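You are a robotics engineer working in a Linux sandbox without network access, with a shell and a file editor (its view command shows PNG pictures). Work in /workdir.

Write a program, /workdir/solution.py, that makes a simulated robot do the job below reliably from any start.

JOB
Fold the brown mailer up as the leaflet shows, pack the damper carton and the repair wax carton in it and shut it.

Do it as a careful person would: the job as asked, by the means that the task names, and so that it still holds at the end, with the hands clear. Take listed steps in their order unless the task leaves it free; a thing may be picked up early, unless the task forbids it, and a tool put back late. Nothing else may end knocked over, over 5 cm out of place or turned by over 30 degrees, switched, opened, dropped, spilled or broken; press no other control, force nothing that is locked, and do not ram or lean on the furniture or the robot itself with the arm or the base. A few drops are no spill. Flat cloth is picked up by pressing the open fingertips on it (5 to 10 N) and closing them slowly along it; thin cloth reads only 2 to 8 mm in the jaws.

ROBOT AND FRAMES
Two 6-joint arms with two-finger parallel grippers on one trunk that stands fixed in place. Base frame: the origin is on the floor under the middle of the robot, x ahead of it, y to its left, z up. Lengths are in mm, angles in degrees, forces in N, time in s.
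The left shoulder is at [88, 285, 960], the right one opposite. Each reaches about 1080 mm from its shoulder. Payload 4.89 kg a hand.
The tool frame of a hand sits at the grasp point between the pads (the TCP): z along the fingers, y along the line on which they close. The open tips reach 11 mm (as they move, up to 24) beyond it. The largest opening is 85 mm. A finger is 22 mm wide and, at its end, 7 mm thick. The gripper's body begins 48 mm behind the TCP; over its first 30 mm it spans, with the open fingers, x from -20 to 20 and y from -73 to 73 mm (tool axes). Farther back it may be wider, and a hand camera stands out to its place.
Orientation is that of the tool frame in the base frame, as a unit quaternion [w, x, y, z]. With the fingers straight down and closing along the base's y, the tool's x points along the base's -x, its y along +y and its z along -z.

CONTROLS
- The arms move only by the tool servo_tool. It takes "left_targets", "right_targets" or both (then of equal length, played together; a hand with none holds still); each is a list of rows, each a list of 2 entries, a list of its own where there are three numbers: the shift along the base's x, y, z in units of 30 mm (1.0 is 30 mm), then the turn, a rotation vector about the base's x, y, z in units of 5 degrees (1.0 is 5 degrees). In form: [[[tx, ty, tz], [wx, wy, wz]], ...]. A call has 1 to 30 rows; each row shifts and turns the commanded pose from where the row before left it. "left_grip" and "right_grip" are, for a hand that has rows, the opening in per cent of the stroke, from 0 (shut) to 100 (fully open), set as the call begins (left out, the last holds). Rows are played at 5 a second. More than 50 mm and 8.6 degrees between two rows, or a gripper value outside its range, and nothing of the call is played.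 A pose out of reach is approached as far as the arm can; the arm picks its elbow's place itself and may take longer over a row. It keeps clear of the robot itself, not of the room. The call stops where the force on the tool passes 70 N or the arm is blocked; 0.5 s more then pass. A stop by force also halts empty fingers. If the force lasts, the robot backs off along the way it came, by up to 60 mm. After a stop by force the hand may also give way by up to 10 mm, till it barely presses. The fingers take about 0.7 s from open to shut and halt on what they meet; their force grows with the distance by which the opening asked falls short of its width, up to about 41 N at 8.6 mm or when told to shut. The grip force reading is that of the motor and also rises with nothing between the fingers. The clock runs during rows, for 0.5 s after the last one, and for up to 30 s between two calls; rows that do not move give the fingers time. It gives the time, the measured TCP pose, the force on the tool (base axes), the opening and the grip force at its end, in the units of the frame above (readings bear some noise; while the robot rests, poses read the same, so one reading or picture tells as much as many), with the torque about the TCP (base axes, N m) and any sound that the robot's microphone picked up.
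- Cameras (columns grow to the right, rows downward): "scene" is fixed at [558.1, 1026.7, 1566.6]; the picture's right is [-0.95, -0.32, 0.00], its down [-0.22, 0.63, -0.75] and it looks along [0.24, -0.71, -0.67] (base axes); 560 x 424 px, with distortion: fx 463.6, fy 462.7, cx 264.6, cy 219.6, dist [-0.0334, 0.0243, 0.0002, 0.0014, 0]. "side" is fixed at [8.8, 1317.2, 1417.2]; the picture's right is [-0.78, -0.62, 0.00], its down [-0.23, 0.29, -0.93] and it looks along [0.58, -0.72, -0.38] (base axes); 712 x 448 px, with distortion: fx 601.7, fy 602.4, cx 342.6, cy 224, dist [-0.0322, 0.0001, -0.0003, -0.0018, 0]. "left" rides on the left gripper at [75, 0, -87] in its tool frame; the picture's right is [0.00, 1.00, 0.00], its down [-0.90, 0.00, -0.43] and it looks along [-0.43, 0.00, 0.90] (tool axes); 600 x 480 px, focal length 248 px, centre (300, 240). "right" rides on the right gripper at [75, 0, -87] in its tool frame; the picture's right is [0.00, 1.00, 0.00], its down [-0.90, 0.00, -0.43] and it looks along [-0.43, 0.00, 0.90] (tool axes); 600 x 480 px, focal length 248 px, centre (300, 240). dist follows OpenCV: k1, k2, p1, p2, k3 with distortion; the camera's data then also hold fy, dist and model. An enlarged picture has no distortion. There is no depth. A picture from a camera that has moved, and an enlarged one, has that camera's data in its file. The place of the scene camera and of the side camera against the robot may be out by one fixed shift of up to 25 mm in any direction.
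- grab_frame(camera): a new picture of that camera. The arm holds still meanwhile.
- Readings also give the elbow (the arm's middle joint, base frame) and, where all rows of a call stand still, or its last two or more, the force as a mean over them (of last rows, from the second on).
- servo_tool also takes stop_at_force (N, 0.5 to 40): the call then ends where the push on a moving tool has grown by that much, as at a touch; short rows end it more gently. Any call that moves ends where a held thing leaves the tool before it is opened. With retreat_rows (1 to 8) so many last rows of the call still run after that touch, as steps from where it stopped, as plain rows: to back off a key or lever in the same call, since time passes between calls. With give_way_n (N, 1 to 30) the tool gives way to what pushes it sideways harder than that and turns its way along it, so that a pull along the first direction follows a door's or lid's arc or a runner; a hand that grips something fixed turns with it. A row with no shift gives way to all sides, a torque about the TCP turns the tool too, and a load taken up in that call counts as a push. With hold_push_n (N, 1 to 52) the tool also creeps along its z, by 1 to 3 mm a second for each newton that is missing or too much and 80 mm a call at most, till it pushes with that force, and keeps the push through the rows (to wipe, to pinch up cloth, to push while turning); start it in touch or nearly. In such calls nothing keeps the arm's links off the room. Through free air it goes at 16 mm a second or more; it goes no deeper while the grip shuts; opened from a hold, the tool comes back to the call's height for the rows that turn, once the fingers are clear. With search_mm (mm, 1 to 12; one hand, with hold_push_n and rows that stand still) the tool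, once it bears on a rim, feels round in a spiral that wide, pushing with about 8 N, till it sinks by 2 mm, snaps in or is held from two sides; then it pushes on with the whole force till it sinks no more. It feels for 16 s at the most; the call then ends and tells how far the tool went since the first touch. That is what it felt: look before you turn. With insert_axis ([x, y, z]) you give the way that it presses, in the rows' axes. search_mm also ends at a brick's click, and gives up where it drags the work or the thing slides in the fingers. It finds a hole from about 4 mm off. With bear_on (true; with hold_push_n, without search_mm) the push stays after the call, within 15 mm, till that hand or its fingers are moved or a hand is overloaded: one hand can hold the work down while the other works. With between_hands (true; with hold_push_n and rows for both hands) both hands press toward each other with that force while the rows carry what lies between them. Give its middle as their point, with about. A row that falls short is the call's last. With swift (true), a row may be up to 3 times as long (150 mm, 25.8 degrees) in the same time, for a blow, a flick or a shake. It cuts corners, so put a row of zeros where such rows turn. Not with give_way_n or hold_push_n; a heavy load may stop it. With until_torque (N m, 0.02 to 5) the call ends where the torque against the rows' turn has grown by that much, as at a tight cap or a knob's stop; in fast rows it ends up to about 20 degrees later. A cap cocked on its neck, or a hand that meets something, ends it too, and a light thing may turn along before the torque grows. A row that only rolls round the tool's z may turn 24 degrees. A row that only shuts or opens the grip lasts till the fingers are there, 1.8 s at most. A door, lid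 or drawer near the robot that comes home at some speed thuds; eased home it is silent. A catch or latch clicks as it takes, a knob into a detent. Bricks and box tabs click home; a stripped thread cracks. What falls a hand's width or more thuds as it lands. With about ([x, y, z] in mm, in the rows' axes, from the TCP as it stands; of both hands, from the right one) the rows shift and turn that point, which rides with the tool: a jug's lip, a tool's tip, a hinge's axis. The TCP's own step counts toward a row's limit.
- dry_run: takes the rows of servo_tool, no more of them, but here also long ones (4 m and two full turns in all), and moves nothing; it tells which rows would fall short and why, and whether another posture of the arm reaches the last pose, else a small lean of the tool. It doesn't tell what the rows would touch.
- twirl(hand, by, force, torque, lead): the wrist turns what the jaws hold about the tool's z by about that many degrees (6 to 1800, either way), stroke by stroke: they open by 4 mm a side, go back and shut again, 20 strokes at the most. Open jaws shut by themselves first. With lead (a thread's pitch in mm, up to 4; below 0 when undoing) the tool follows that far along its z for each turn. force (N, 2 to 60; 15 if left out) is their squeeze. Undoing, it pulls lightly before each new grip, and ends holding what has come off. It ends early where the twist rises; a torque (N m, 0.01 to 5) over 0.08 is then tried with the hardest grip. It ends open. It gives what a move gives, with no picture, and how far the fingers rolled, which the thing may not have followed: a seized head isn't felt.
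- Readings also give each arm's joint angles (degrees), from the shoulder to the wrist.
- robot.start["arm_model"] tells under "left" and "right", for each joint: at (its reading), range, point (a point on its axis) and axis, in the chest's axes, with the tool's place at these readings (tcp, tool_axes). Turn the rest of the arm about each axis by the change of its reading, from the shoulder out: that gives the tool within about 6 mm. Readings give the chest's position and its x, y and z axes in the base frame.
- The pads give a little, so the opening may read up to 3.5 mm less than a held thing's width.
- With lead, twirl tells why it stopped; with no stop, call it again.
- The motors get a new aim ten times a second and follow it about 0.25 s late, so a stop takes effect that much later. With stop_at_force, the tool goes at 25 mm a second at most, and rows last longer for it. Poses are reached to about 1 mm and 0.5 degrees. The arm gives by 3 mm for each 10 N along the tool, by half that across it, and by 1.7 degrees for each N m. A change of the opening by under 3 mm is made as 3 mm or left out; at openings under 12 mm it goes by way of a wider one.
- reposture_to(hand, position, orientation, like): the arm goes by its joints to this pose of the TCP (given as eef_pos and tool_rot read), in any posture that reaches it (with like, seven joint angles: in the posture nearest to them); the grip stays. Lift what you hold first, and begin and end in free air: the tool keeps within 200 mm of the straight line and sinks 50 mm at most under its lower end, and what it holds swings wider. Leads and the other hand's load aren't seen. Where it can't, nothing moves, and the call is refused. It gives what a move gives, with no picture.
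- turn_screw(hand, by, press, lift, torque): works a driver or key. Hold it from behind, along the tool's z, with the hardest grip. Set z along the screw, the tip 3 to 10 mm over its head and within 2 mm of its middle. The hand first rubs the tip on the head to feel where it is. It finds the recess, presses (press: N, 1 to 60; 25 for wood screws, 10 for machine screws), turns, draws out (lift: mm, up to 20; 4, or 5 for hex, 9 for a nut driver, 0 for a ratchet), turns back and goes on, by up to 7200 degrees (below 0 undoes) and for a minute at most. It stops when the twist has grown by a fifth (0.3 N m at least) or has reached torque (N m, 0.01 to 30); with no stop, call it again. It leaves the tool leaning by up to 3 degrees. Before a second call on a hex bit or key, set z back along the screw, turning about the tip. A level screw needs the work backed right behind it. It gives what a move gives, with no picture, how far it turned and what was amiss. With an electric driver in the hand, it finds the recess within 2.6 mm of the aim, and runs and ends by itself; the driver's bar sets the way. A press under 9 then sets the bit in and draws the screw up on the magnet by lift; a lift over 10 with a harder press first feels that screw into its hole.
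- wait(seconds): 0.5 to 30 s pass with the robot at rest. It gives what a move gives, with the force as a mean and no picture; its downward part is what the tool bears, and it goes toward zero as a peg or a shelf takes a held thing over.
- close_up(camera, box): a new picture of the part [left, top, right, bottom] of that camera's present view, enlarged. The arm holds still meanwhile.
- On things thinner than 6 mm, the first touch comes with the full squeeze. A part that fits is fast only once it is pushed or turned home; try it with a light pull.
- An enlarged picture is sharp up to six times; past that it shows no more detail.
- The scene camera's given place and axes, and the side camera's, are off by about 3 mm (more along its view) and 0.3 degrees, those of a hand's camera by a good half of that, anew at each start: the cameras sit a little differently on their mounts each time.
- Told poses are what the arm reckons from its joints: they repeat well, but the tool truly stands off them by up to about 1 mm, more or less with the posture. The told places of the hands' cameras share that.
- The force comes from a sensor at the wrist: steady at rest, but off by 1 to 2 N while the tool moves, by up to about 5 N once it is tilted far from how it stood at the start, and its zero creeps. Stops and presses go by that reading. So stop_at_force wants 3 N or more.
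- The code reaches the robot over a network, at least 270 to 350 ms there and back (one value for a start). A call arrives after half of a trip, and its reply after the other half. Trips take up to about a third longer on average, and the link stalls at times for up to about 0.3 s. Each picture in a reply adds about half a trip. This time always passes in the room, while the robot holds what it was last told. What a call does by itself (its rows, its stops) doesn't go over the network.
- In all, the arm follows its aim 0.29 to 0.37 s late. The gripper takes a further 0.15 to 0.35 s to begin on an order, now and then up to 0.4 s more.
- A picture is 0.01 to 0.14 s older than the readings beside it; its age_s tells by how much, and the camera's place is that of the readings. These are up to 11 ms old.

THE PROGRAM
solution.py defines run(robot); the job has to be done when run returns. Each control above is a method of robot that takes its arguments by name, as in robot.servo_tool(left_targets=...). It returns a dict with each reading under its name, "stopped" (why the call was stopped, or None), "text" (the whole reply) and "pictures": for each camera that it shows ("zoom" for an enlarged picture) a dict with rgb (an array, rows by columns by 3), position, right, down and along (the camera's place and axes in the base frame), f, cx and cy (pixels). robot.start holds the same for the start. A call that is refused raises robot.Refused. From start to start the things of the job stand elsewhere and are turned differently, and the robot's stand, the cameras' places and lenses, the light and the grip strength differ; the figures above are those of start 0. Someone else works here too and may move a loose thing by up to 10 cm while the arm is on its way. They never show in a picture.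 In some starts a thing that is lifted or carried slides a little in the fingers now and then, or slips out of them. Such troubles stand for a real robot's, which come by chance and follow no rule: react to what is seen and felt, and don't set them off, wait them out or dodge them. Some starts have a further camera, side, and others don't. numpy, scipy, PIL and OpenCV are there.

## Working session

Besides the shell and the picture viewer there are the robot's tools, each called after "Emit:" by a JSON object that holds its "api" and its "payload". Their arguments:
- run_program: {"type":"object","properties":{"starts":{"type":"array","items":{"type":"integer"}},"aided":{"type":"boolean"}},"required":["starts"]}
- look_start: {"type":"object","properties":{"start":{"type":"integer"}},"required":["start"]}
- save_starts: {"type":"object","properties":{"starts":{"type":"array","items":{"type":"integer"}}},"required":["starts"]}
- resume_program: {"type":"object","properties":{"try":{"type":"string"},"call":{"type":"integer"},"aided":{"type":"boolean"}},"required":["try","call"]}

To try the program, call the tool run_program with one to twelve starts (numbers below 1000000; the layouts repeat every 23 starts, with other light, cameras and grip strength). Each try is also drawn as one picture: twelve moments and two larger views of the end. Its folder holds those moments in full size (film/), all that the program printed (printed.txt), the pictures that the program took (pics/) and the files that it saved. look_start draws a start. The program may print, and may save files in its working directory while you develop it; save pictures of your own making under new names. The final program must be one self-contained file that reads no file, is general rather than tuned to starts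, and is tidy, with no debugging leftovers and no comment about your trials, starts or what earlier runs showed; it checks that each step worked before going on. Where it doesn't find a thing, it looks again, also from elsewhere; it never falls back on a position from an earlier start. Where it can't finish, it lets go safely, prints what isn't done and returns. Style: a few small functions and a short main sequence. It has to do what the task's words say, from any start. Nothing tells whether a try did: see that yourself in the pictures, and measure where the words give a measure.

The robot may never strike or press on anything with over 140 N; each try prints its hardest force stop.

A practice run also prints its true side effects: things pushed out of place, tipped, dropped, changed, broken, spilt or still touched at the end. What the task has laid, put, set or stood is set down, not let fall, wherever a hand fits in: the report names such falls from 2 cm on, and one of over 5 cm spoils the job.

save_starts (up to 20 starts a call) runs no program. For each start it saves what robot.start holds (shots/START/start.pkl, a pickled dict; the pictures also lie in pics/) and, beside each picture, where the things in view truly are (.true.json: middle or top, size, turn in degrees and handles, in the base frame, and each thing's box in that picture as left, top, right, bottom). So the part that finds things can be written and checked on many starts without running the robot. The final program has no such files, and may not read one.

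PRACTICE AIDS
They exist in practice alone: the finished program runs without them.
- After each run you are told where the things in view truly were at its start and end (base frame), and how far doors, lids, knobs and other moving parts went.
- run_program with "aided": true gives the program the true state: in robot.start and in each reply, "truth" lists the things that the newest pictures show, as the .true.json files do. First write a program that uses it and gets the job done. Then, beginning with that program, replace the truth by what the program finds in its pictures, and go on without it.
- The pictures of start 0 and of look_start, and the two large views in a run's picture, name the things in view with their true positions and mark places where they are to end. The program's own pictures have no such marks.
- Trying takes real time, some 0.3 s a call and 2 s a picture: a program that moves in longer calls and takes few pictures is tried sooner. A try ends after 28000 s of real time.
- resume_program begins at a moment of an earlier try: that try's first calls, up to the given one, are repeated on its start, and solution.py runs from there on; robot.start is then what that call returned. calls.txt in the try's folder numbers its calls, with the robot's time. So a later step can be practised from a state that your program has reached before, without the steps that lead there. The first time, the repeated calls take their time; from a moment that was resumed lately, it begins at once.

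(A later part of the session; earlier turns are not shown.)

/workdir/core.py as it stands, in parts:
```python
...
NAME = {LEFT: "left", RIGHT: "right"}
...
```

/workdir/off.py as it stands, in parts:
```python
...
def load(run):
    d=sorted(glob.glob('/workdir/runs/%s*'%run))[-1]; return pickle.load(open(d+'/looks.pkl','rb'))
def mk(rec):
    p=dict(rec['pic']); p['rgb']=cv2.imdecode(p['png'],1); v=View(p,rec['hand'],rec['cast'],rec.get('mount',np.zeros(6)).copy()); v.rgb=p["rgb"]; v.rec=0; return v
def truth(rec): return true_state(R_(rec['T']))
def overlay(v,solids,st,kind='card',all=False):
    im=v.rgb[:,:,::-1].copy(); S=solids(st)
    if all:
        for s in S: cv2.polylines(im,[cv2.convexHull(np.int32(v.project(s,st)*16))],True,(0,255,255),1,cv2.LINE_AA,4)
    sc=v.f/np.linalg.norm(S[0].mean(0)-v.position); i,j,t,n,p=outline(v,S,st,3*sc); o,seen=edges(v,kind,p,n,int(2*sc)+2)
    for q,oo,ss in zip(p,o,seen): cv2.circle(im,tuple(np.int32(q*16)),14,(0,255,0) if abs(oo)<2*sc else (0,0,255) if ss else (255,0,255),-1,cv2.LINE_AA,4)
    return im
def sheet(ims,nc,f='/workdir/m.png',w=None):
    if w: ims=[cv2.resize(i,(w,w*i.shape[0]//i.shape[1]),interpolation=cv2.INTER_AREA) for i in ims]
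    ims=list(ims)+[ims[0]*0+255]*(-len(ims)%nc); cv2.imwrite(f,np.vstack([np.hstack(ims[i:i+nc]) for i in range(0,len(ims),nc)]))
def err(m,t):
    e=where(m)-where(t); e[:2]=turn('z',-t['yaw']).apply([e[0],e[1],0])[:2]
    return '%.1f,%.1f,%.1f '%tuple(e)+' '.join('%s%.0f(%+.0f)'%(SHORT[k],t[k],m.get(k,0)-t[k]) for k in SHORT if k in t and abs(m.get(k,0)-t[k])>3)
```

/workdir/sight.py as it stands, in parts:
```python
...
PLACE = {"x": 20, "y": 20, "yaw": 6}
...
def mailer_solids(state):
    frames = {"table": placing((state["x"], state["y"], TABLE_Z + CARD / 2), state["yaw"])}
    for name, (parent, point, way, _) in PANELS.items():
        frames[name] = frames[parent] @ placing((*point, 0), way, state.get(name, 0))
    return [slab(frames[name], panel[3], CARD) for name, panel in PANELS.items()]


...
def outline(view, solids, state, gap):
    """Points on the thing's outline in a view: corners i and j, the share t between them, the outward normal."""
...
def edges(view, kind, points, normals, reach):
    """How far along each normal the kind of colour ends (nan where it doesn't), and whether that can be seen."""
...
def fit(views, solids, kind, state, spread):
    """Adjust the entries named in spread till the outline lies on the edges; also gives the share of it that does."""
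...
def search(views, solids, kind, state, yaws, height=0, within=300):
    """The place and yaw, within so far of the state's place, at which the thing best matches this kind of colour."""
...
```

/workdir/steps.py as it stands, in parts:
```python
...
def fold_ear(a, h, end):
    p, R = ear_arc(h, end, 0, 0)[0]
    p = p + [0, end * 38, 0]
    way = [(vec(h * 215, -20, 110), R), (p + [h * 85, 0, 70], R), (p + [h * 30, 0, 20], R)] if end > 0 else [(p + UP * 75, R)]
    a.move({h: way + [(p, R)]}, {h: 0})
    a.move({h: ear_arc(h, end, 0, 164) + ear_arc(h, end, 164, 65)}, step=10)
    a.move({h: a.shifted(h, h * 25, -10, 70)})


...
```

```bash
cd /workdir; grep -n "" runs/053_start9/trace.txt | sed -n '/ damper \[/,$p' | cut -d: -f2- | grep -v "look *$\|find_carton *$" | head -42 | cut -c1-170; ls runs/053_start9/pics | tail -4
```

```text
# 207 damper [ 818. -109.   84.] err 1.8,-0.3,-2.2 y-0.0 t0
208 pick R(0,0,56)w72 M=-292,-189,1y6t0
209 pick 
210 pick R(0,-1,14)w72 M=-293,-189,1y6t0
211 pick R(0,-1,14)w48F1,-1,2 dam:-1,-1,22 y180 t0 
212 pick R(0,-1,59)w48 dam:-1,-1,66 y180 t0 
213 put_in R(236,-9,62)w45 dam:264,28,17 y174 t19 M=-1,0,1y0t0 !stopped in row 7 (right hand): the held thing left the tool; the commanded pose is now the measured one
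214 back_off R(236,-10,200)w45 
215 back_off L(-195,-17,292)w40 
216 look L(-195,-16,287)w40 R(196,-17,287)w45F0,-2,1 
# 218 look err 1.5,0.1,-0.3 q0.94 fw89 bw89 l-11 lfe90(-8) lbe90(-4) low90 lwt82 liw98 rfe90(-7) rbe90 row90 rwt81 riw98
# packed damper None
219 find_carton R(48,28,275)w45 M=-237,10,1y0t0
# 220 damper [688. -64.  83.] err 0.4,-0.4,-4.1 y-0.6 t19
221 pick R(-1,-1,55)w72 M=-261,-58,1y7t0
222 pick 
223 pick R(-1,0,24)w72F1,-1,3 M=-265,-54,1y6t0
224 back_off R(-1,-1,200)w72 
225 back_off L(-455,-89,292)w40 
226 look L(-195,-16,286)w40 R(195,-17,287)w72 M=-1,0,1y0t0
# 228 look err 1.4,0.3,-0.2 q0.95 fw89 bw89 l-11 lfe90(-8) lbe90(-4) low90 lwt82 liw98 rfe90(-7) rbe90 row90 rwt81 riw98
# packed damper None
229 find_carton R(48,27,274)w72 M=-268,-28,1y0t0
# 230 damper [690. -63.  86.] err 1.6,1.5,-8.5 y1.7 t19
231 pick R(-1,-1,56)w72 M=-261,-48,1y4t0
232 pick 
233 pick R(-1,0,24)w72F0,-1,2 M=-265,-50,1y5t0
234 back_off R(-1,-1,200)w72 
235 back_off L(-457,-81,292)w40 
236 look L(-195,-16,286)w40 R(196,-16,288)w72 M=-1,0,1y0t0
# 238 look err 1.4,0.2,-0.2 q0.94 fw89 bw89 l-11 lfe90(-8) lbe90(-4) low90 lwt82 liw98 rfe90(-7) rbe90 row90 rwt81 riw98
# packed damper None
239 find_carton R(48,27,274)w72 M=-268,-27,1y0t0
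# 240 damper [690. -63.  86.] err 1.6,1.5,-8.0 y1.9 t19
241 pick R(-1,0,56)w72F0,-1,2 M=-261,-48,1y4t0
242 pick 
243 pick R(-1,0,24)w72F1,-1,2 M=-266,-47,1y4t0
244 back_off R(-1,-1,200)w72 
245 back_off L(-458,-77,291)w40 
246 look L(-195,-16,286)w40 R(196,-17,287)w72F0,-1,1 M=-1,0,1y0t0
# 248 look err 1.3,0.1,-0.2 q0.93 fw89 bw89 l-11 lfe90(-8) lbe90(-4) low90 lwt82 liw98 rfe90(-7) rbe90 row90 rwt81 riw98
# packed damper None
339_zoom.json
339_zoom.png
341_zoom.json
341_zoom.png
```

View /workdir/runs/053_start9/film.png

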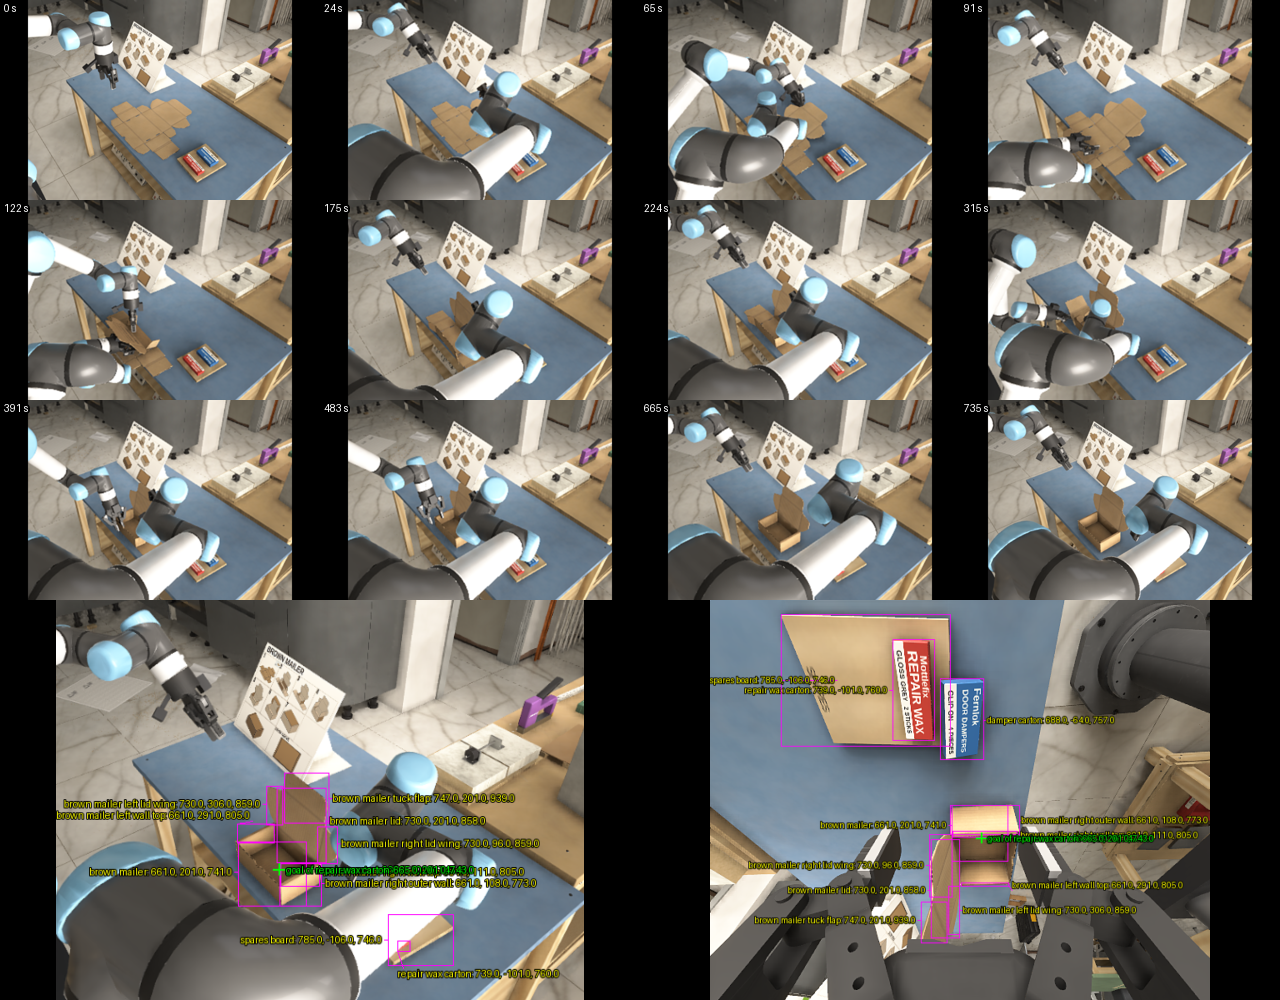

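```bash
cd /workdir; grep '^#' runs/053_start3/trace.txt | grep -v "place\|packed" | cut -c1-110 | head -12; echo; grep '^#' runs/053_start8/trace.txt | cut -c1-110| head -5; sed -n 1,34p runs/053_start8/trace.txt | grep -v "s *$\|y *$" | cut -c1-150; echo; grep '^#' runs/053_start6/trace.txt | awk '$6<"q0.8"' | grep look | cut -c1-150; grep -h "slip\|left the tool" runs/044_start11/trace.txt | grep "put_in\|pick" | cut -c1-150; grep -B6 "put_in.*left the tool" runs/044_start11/trace.txt | cut -c1-130
```

```text
# 15 survey edge 575.7 err -0.0,-1.0,-0.2 q0.00 
# 25 look err 0.4,-1.1,0.1 q0.91 
# 41 look err 0.5,-0.9,-0.3 q0.94 bw24
# 57 look err 0.7,-1.0,-0.1 q0.88 bw96 l-11 lbe-44 rbe-45
# 71 look err 0.3,-1.4,-0.8 q0.86 fw86 bw96 l-11 lfe-16 lbe-44 rfe-16 rbe-45
# 89 look err 0.9,-1.1,-0.1 q0.94 fw86 bw90 l-11 lfe-16 lbe-44 rfe80 rbe-45
# 107 look err 0.9,-1.1,-0.3 q0.90 fw86 bw82 l-12 lfe-16 lbe-43(-3) rfe83 rbe85(+3)
# 125 look err 0.6,-1.0,-0.4 q0.88 fw86 bw79 l-12(-4) lfe82 lbe84 rfe83 rbe85(+3)
# 145 look err 0.9,-0.6,-0.3 q0.91 fw86 bw88 l-10 lfe82 lbe84 low40 rfe83 rbe85(+3)
# 168 look err 0.8,-0.6,-0.1 q0.94 fw88 bw88 l-10 lfe90(-8) lbe90(-6) low90 lwt80 liw99 rfe83 rbe85(+3)
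# 185 look err 0.4,-1.2,-0.2 q0.93 fw88 bw88 l-10 lfe90(-8) lbe90(-6) low90 lwt80 liw99 rfe84 rbe85(+3) row42
# 209 look err 0.7,-0.6,-0.4 q0.96 fw89 bw89 l-11 lfe90(-8) lbe90(-6) low90 lwt81 liw99 rfe90(-7) rbe90 row90 

# 30 survey edge 577.2 err -0.8,-1.6,-0.1 q0.00 
# place [627. 200. -90.] 0
# 40 look err -0.8,-0.9,-0.1 q0.93 
# 56 look err -1.0,-1.4,-0.1 q0.90 bw24
# 72 look err -0.9,-0.6,0.0 q0.90 bw96 l-11 lbe-44 rbe-45
1 survey L(-196,-16,287)w85F-3,-1,0 R(195,-17,286)w85 dam:409,134,21 y97 t0 rep:329,124,20 y97 t0 M=4,-7,1y-13t0
4 survey L(-116,0,327)w85F-2,0,0 R(116,-1,327)w85 M=6,1,1y-13t0
7 survey L(-92,-34,333)w85F-2,0,1 R(92,-35,333)w85 
10 survey L(-244,0,248)w85 R(244,-1,247)w85 
13 survey L(-196,-16,287)w85F-2,0,0 R(196,-16,287)w85 
16 survey L(-196,-17,287)w85F-2,-1,1 R(196,-16,287)w85 M=4,-7,1y-13t0
19 survey L(-117,-1,327)w85F-3,-1,0 R(117,-1,327)w85 M=6,1,1y-13t0
22 survey L(-93,-34,333)w85F-2,0,0 R(93,-35,333)w85 
25 survey L(-244,-1,248)w85F-2,0,1 R(244,-1,248)w85 
28 survey L(-196,-16,287)w85F-2,0,0 R(196,-17,286)w85 
# 30 survey edge 577.2 err -0.8,-1.6,-0.1 q0.00 
# place [627. 200. -90.] 0
31 shift_blank L(-158,76,23) R(158,-77,22) M=1,1,1y-0t0
32 shift_blank 

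# 58 look err -1.1,-0.4,0.0 q0.63 bw96 l-11 lbe-43(-4) rbe-45
# 72 look err -0.7,0.1,0.4 q0.64 fw87 bw96 l-11 lfe-21 lbe-43(-4) rfe-21 rbe-45
# 108 look err -0.6,-0.3,-0.1 q0.78 fw88 bw79 l-11 lfe83 lbe83 rfe81 rbe86(+4)
# 168 look err -0.5,0.1,-0.2 q0.77 fw88 bw88 l-10 lfe90(-7) lbe90(-7) low90 lwt81 liw98 rfe84 rbe86(+4) row42
# 283 look err -0.3,-0.1,-0.5 q0.77 fw90 bw90 l-11 lfe90(-7) lbe90(-7) llw92 low90 lwt81 liw98 rfe90(-7) rbe90 rlw91 row90 rwt81 riw98
240 put_in L(-194,-16,286)w70F2,2,-1 R(231,26,56)w32 rep:286,79,20 y7 t0 M=-1,1,1y-0t0 !stopped in row 6 (right hand): the held thing left the tool; t
254 pick L(-489,-36,286)w70F3,1,-2 R(0,0,57)w32 rep:-1,0,20 y0 t0  !stopped in row 3 (right hand): the held thing left the tool; the commanded pose is
# 234 look err 0.7,-1.5,-0.3 q0.93 fw89 bw89 l-10 tf0(+3) lfe90(-7) lbe90(-6) low90 lwt81(+8) liw99 rfe90(-6) rbe90(+3) row90 rwt8
235 pick L(-546,-45,286)w70F2,2,-2 R(0,-2,51)w60 M=-353,-62,1y-11t0
236 pick 
237 pick L(-548,-47,286)w70F2,2,-1 R(0,-1,19)w60 M=-355,-63,1y-10t0
238 pick L(-548,-47,286)w70F2,2,-1 R(0,-1,19)w36 rep:-3,-1,21 y1 t0 
239 pick L(-548,-47,286)w70F3,2,-1 R(0,-1,56)w36 rep:-3,-1,58 y-0 t0 
240 put_in L(-194,-16,286)w70F2,2,-1 R(231,26,56)w32 rep:286,79,20 y7 t0 M=-1,1,1y-0t0 !stopped in row 6 (right hand): the held th
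```

```bash
cd /workdir; cat off.py; sed -n 72,90p runs/053_start3/trace.txt | cut -c1-170
```

```text
"""offline replay of looks"""
import pickle,glob,sys,os,time
exec(''.join(open('/workdir/'+f).read() for f in('core.py','sight.py','steps.py','flow.py','dev.py')))
class R_:
    def __init__(s,T): s.T=T
def load(run):
    d=sorted(glob.glob('/workdir/runs/%s*'%run))[-1]; return pickle.load(open(d+'/looks.pkl','rb'))
def mk(rec):
    p=dict(rec['pic']); p['rgb']=cv2.imdecode(p['png'],1); v=View(p,rec['hand'],rec['cast'],rec.get('mount',np.zeros(6)).copy()); v.rgb=p["rgb"]; v.rec=0; return v
def truth(rec): return true_state(R_(rec['T']))
def overlay(v,solids,st,kind='card',all=False):
    im=v.rgb[:,:,::-1].copy(); S=solids(st)
    if all:
        for s in S: cv2.polylines(im,[cv2.convexHull(np.int32(v.project(s,st)*16))],True,(0,255,255),1,cv2.LINE_AA,4)
    sc=v.f/np.linalg.norm(S[0].mean(0)-v.position); i,j,t,n,p=outline(v,S,st,3*sc); o,seen=edges(v,kind,p,n,int(2*sc)+2)
    for q,oo,ss in zip(p,o,seen): cv2.circle(im,tuple(np.int32(q*16)),14,(0,255,0) if abs(oo)<2*sc else (0,0,255) if ss else (255,0,255),-1,cv2.LINE_AA,4)
    return im
def sheet(ims,nc,f='/workdir/m.png',w=None):
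    if w: ims=[cv2.resize(i,(w,w*i.shape[0]//i.shape[1]),interpolation=cv2.INTER_AREA) for i in ims]
    ims=list(ims)+[ims[0]*0+255]*(-len(ims)%nc); cv2.imwrite(f,np.vstack([np.hstack(ims[i:i+nc]) for i in range(0,len(ims),nc)]))
def err(m,t):
    e=where(m)-where(t); e[:2]=turn('z',-t['yaw']).apply([e[0],e[1],0])[:2]
    return '%.1f,%.1f,%.1f '%tuple(e)+' '.join('%s%.0f(%+.0f)'%(SHORT[k],t[k],m.get(k,0)-t[k]) for k in SHORT if k in t and abs(m.get(k,0)-t[k])>3)
67 fold_front_w L(-62,16,5)F1,-5,30 R(32,-129,100)F2,2,-1 fw=86
68 fold_front_w L(-81,-5,101) R(200,-60,130) M=-2,0,1y1t0
69 look L(-195,-16,287) R(195,-16,287)F2,-1,1 M=-2,0,1y-3t0
70 look 
71 look 
# 71 look err 0.3,-1.4,-0.8 q0.86 fw86 bw96 l-11 lfe-16 lbe-44 rfe-16 rbe-45
# place [661. 200. -90.] 4
72 pinch_front_ L(-47,-70,78)w56 M=-1,1,1y0t0
73 pinch_front_ L(-32,-70,28)w56 
74 pinch_front_ L(-32,-63,28)w20 
75 pinch_front_ L(-32,-58,29)w3F0,-1,2 R(197,-3,287)F2,0,1 bw=95 fw=88 M=-1,-1,2y0t0
76 carry L(-33,-58,28)w3F0,-2,2 R(200,-44,287)F2,0,1 bw=92 M=-2,-1,2y0t0
77 fold_ear L(-32,-58,28)w3F1,-2,4 R(128,107,22)F2,-1,1 M=-1,-1,2y0t0
78 fold_ear L(-32,-58,28)w3F-1,-2,4 R(83,24,30)F2,0,1 bw=90
79 fold_ear L(-32,-58,28)w3F0,-2,4 R(116,29,25)F3,-1,2 
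80 fold_ear L(-32,-58,28)w3F0,-1,3 R(142,19,95)F3,-1,2 
81 fold_ear L(-32,-58,28)w3F0,-1,2 R(128,-107,21) 
82 fold_ear L(-32,-58,28)w3F0,-1,3 R(86,-17,23) rfe=113
83 fold_ear L(-32,-58,28)w3F1,-1,3 R(117,-28,23) rfe=80
```

```bash
cd /workdir; python3 - <<'E'
s=open('steps.py').read()
s=s.replace("    p = p + [0, end * 38, 0]\n","    p = p + ([-h * 14, 41, 0] if end > 0 else [-h * 4, -38, 0])\n")
s=s.replace("(p + [h * 85, 0, 70], R), (p + [h * 30, 0, 20], R)]","(p + [h * 99, 0, 70], R), (p + [h * 44, 0, 20], R)]")
open('steps.py','w').write(s)
E
cat > /tmp/q.py <<'E'
import sys; sys.path.insert(0,'/workdir')
from off import *
import glob
for d in sorted(glob.glob('/workdir/runs/05[23]*')):
    REC_,LK=pickle.load(open(d+'/looks.pkl','rb')); best={}
    for l in LK: k=tuple(l['views']); best[k]=max(best.get(k,0),l['out'][1])
    print(d[-11:],' '.join('%.0f'%(100*v) for v in best.values()))
REC_,LK=load('053_start6'); ims=[]
l=[l for l in LK if l['out'][1]<0.8][0]
for k in l['views']: ims.append(overlay(mk(REC_[k]),mailer_solids,l['out'][0]))
REC_,LK=load('053_start8')
for k in (2,3):
    r=dict(REC_[k]); r['mount']=REC_[25]['mount']; ims.append(overlay(mk(r),mailer_solids,truth(r)))
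sheet(ims,2,w=560)
E
python3 /tmp/q.py
```

```text
/052_start0 93 92 84 84 88 88 89 90 87 91 87 91 90 89 90 91 88 89 91 92 95
052_start12 93 92 90 89 97 94 95 95 93 93 96 96 91 96 95 95 90 95 94 91 94 91
052_start16 90 91 89 89 91 90 89 93 93 95 96 95 93 93 96 94 93 96 94 93 96 99
/052_start2 89 84 81 81 89 86 88 89 86 86 87 84 88 88 87 83 87 86 89 92 94
/053_start3 91 94 88 86 94 90 88 91 94 93 96 95 97 93 94 95 94 91 93 88 89 92 95
/053_start4 90 90 88 86 92 88 89 90 92 95 96 91 93 95 93 91 94 92 93 95 97
/053_start5 95 93 92 91 94 91 93 95 96 96 96 94 97 97 96 94 97 96 97 98 97
/053_start6 88 89 78 74 83 80 85 83 77 82 81 91 82 83 81 90 80 81 78 83 84
/053_start8 93 90 90 88 89 86 91 91 90 87 88 95 89 83 87 94 82 89 88 88 88
/053_start9 95 94 87 88 92 89 86 92 89 94 94 94 94 95 94 93 94 94 95 94
```

View /workdir/m.png

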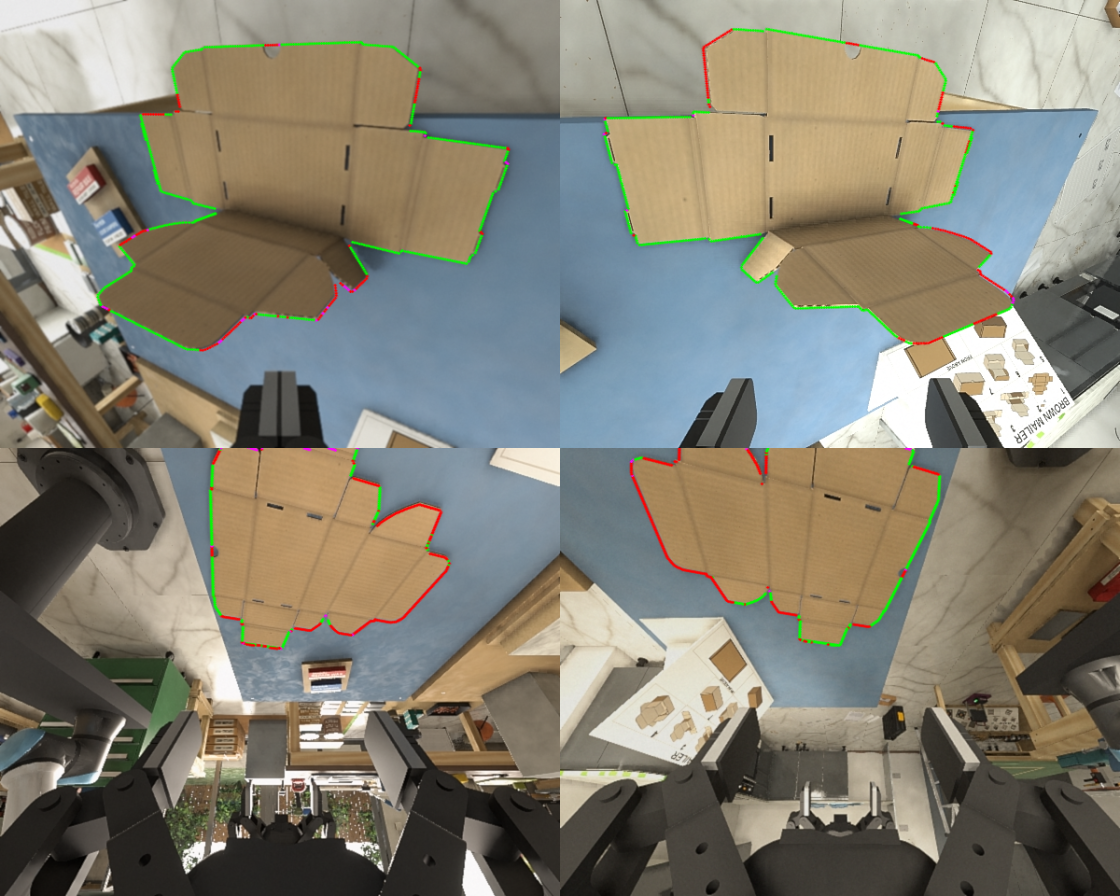

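```bash
cd /workdir; cat > /tmp/q.py <<'E'
import sys; sys.path.insert(0,'/workdir')
from off import *
import glob
mounts = {(h, k): 0.8 if k < 3 else 0.07 for h in NAME for k in range(6)}
for d in sorted(glob.glob('/workdir/runs/05[23]*')):
    REC_,LK=pickle.load(open(d+'/looks.pkl','rb'))
    V=[mk({**r,'mount':np.zeros(6)}) for r in REC_[:10]]; t=truth(REC_[5])
    g=search(V[:2], mailer_solids, "card", {"x":730,"y":150}, range(-270, 90, 5))
    m,share=fit(V[2:], mailer_solids, "card", g, {**PLACE, **mounts})
    per=[fit([v], mailer_solids, "card", m, {'x':.01})[1] for v in V[2:]]
    bad=fit(V[2:], mailer_solids, "card", {**g,'yaw':g['yaw']+180}, {**PLACE, **mounts})[1]
    print(d[-11:],'%.2f'%share,err(m,t),np.round(per,2),'flipped %.2f'%bad)
E
python3 /tmp/q.py
```

```text
/052_start0 0.87 -0.7,0.2,-0.1  [0.76 0.75 0.93 0.95 0.58 0.92 0.95 0.93] flipped 0.58
052_start12 0.87 -2.1,-0.0,0.1  [0.87 0.71 0.94 0.96 0.74 0.75 0.94 0.97] flipped 0.58
052_start16 0.95 -0.9,0.3,0.0  [0.95 0.94 0.88 0.94 0.95 0.96 0.94 0.95] flipped 0.62
/052_start2 0.91 0.3,-0.3,0.1  [0.76 0.92 0.94 0.93 0.83 0.94 0.96 0.95] flipped 0.59
/053_start3 0.95 -0.0,-1.0,-0.2  [0.96 0.91 0.97 0.92 0.92 0.95 0.94 0.95] flipped 0.63
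/053_start4 0.89 -0.3,0.1,0.3  [0.63 0.96 0.91 0.92 0.8  0.96 0.85 0.97] flipped 0.58
/053_start5 0.95 -0.4,-0.1,-0.3  [0.92 0.97 0.94 0.93 0.93 0.94 0.95 0.94] flipped 0.60
/053_start6 0.93 -1.3,-1.1,-0.5  [0.93 0.92 0.93 0.94 0.86 0.91 0.91 0.96] flipped 0.58
/053_start8 0.79 -0.9,-1.5,-0.1  [0.78 0.47 0.92 0.93 0.61 0.61 0.95 0.95] flipped 0.54
/053_start9 0.90 0.9,-0.5,-0.1  [0.77 0.78 0.96 0.96 0.77 0.94 0.96 0.96] flipped 0.59
```

```bash
cd /workdir; cat > /tmp/q.py <<'E'
import sys; sys.path.insert(0,'/workdir')
from off import *
mounts = {(h, k): 0.8 if k < 3 else 0.07 for h in NAME for k in range(6)}
REC_,LK=load('053_start8')
V=[mk({**r,'mount':np.zeros(6)}) for r in REC_[:10]]
g=search(V[:2], mailer_solids, "card", {"x":730,"y":150}, range(-270, 90, 5))
m,share=fit(V[2:], mailer_solids, "card", g, {**PLACE, **mounts})
print({k:round(v,2) for k,v in m.items()})
ims=[]
for k in (3,6):
    v=V[k]; im=overlay(v,mailer_solids,m); H=im.shape[0]//2
    ims+=[im[:H],cv2.cvtColor(np.uint8(v.kind['card']*127+128),cv2.COLOR_GRAY2BGR)[:H]]
sheet(ims,2,w=600)
E
python3 /tmp/q.py
```

```text
{'x': np.float64(722.08), 'y': np.float64(147.25), 'yaw': np.float64(-102.76), (-1, 0): np.float64(1.12), (-1, 1): np.float64(2.75), (-1, 2): np.float64(-5.68), (-1, 3): np.float64(0.08), (-1, 4): np.float64(0.31), (-1, 5): np.float64(-0.12), (1, 0): np.float64(-1.51), (1, 1): np.float64(3.72), (1, 2): np.float64(-4.92), (1, 3): np.float64(0.01), (1, 4): np.float64(0.24), (1, 5): np.float64(0.16)}
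```

View /workdir/m.png

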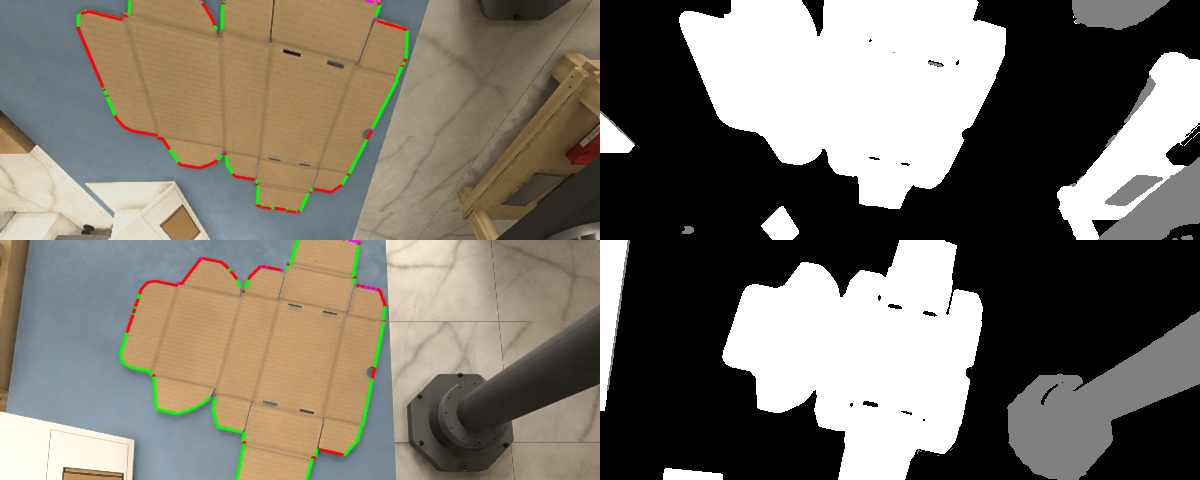

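```bash
cd /workdir; cat > /tmp/q.py <<'E'
import sys; sys.path.insert(0,'/workdir')
from off import *
import glob
np.set_printoptions(precision=1,suppress=True,linewidth=200)
for d in sorted(glob.glob('/workdir/runs/05[23]*')):
    REC_,LK=pickle.load(open(d+'/looks.pkl','rb'))
    print(d[-8:],*[np.r_[r['mount'][:3],r['mount'][3:]*10] for r in REC_[-2:]],REC_[0]['pic']['f'],REC_[1]['pic']['f'])
mounts = {(h, k): 0.8 if k < 3 else 0.07 for h in NAME for k in range(6)}
REC_,LK=load('053_start8')
V=[mk({**r,'mount':np.zeros(6)}) for r in REC_[:10]]
g=search(V[:2], mailer_solids, "card", {"x":730,"y":150}, range(-270, 90, 5))
for rep in range(2):
  g,share=fit(V[2:], mailer_solids, "card", g, {**PLACE, **mounts}); print(share,np.array([g[h,k]*(10 if k>2 else 1) for h in NAME for k in range(6)]),err(g,truth(REC_[5])))
  for v in V[2:]:
    S=mailer_solids(g); sc=v.f/np.linalg.norm(S[0].mean(0)-v.position); i,j,t,n,p=outline(v,S,g,3*sc); o,seen=edges(v,'card',p,n,6); o=o/sc; k=np.isfinite(o)
    print('  ',np.linalg.lstsq(np.c_[n[k],np.ones(k.sum())],o[k],rcond=None)[0],'%.1f'%np.nanstd(o),end='')
  print()
E
python3 /tmp/q.py
```

```text
2_start0 [ 0.5 -0.3 -1.9 -1.  -0.1 -3.2] [-1.6  4.5 -3.  -1.   0.2 -2.9] 248.0 248.0
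_start12 [-0.3  3.1 -1.2  0.4  1.   0.3] [ 0.3  0.8 -6.3  0.4 -1.6  3. ] 248.0 248.0
_start16 [-0.6  0.4 -2.2 -0.2 -1.7  0.8] [-0.5  1.3 -0.1 -1.1  0.7  0.9] 248.0 248.0
2_start2 [ 0.4  1.3 -2.1  1.5 -0.5  2. ] [ 0.6  1.2  0.1 -2.1 -0.7  1.8] 248.0 248.0
3_start3 [ 1.1  0.7 -1.5 -0.9  0.6 -0.3] [-0.2  2.1  1.1  1.5  0.  -1.3] 248.0 248.0
3_start4 [-1.6  1.7 -1.7  1.9 -3.   1.7] [ 0.5  0.4 -3.7 -1.8  0.1  1.9] 248.0 248.0
3_start5 [-0.4  0.5 -2.1  0.5 -0.3 -0.8] [ 0.4  1.7 -4.6  0.3 -0.1  0.1] 248.0 248.0
3_start6 [ 0.1  1.2 -1.  -0.7  1.8 -0.9] [ 0.1  2.9  1.3 -1.1  1.5 -3.1] 248.0 248.0
3_start8 [ 1.4  3.  -5.2  1.1  2.9 -1.3] [-1.5  3.7 -4.8  0.2  2.4  1.8] 248.0 248.0
3_start9 [ 0.   3.1 -3.5  1.1  0.4 -0.5] [ 0.   3.1 -3.5  1.1  0.4 -0.5] 248.0 248.0
0.7896122546673049 [ 1.1  2.8 -5.7  0.8  3.1 -1.2 -1.5  3.7 -4.9  0.1  2.4  1.6] -0.9,-1.5,-0.1 
   [-1.2  0.1 -0.9] 1.6   [ 0.2 -3.5  0.1] 2.5   [ 0.7  0.1 -0.3] 1.2   [-0.5  0.2 -0.7] 1.1   [-0.6  3.1 -0.9] 2.5   [ 2.1  0.9 -0.6] 2.2   [ 0.8  0.4 -0.3] 1.1   [-0.7  0.1 -0.3] 1.2
0.7590822179732314 [ 0.8  4.  -6.6  1.5  3.9 -2.2 -2.5  4.4 -5.3  0.6  3.6  1.9] -1.0,-1.5,-0.2 
   [-1.2  0.3 -1.4] 1.7   [ 0.3 -3.6 -0. ] 2.5   [ 0.6 -0.  -0.8] 1.2   [-0.5  0.2 -0.9] 1.2   [-0.4  2.8 -1.4] 2.4   [ 2.   0.9 -0.9] 2.2   [ 0.6  0.3 -0.7] 1.2   [-0.6  0.1 -0.6] 1.1
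```

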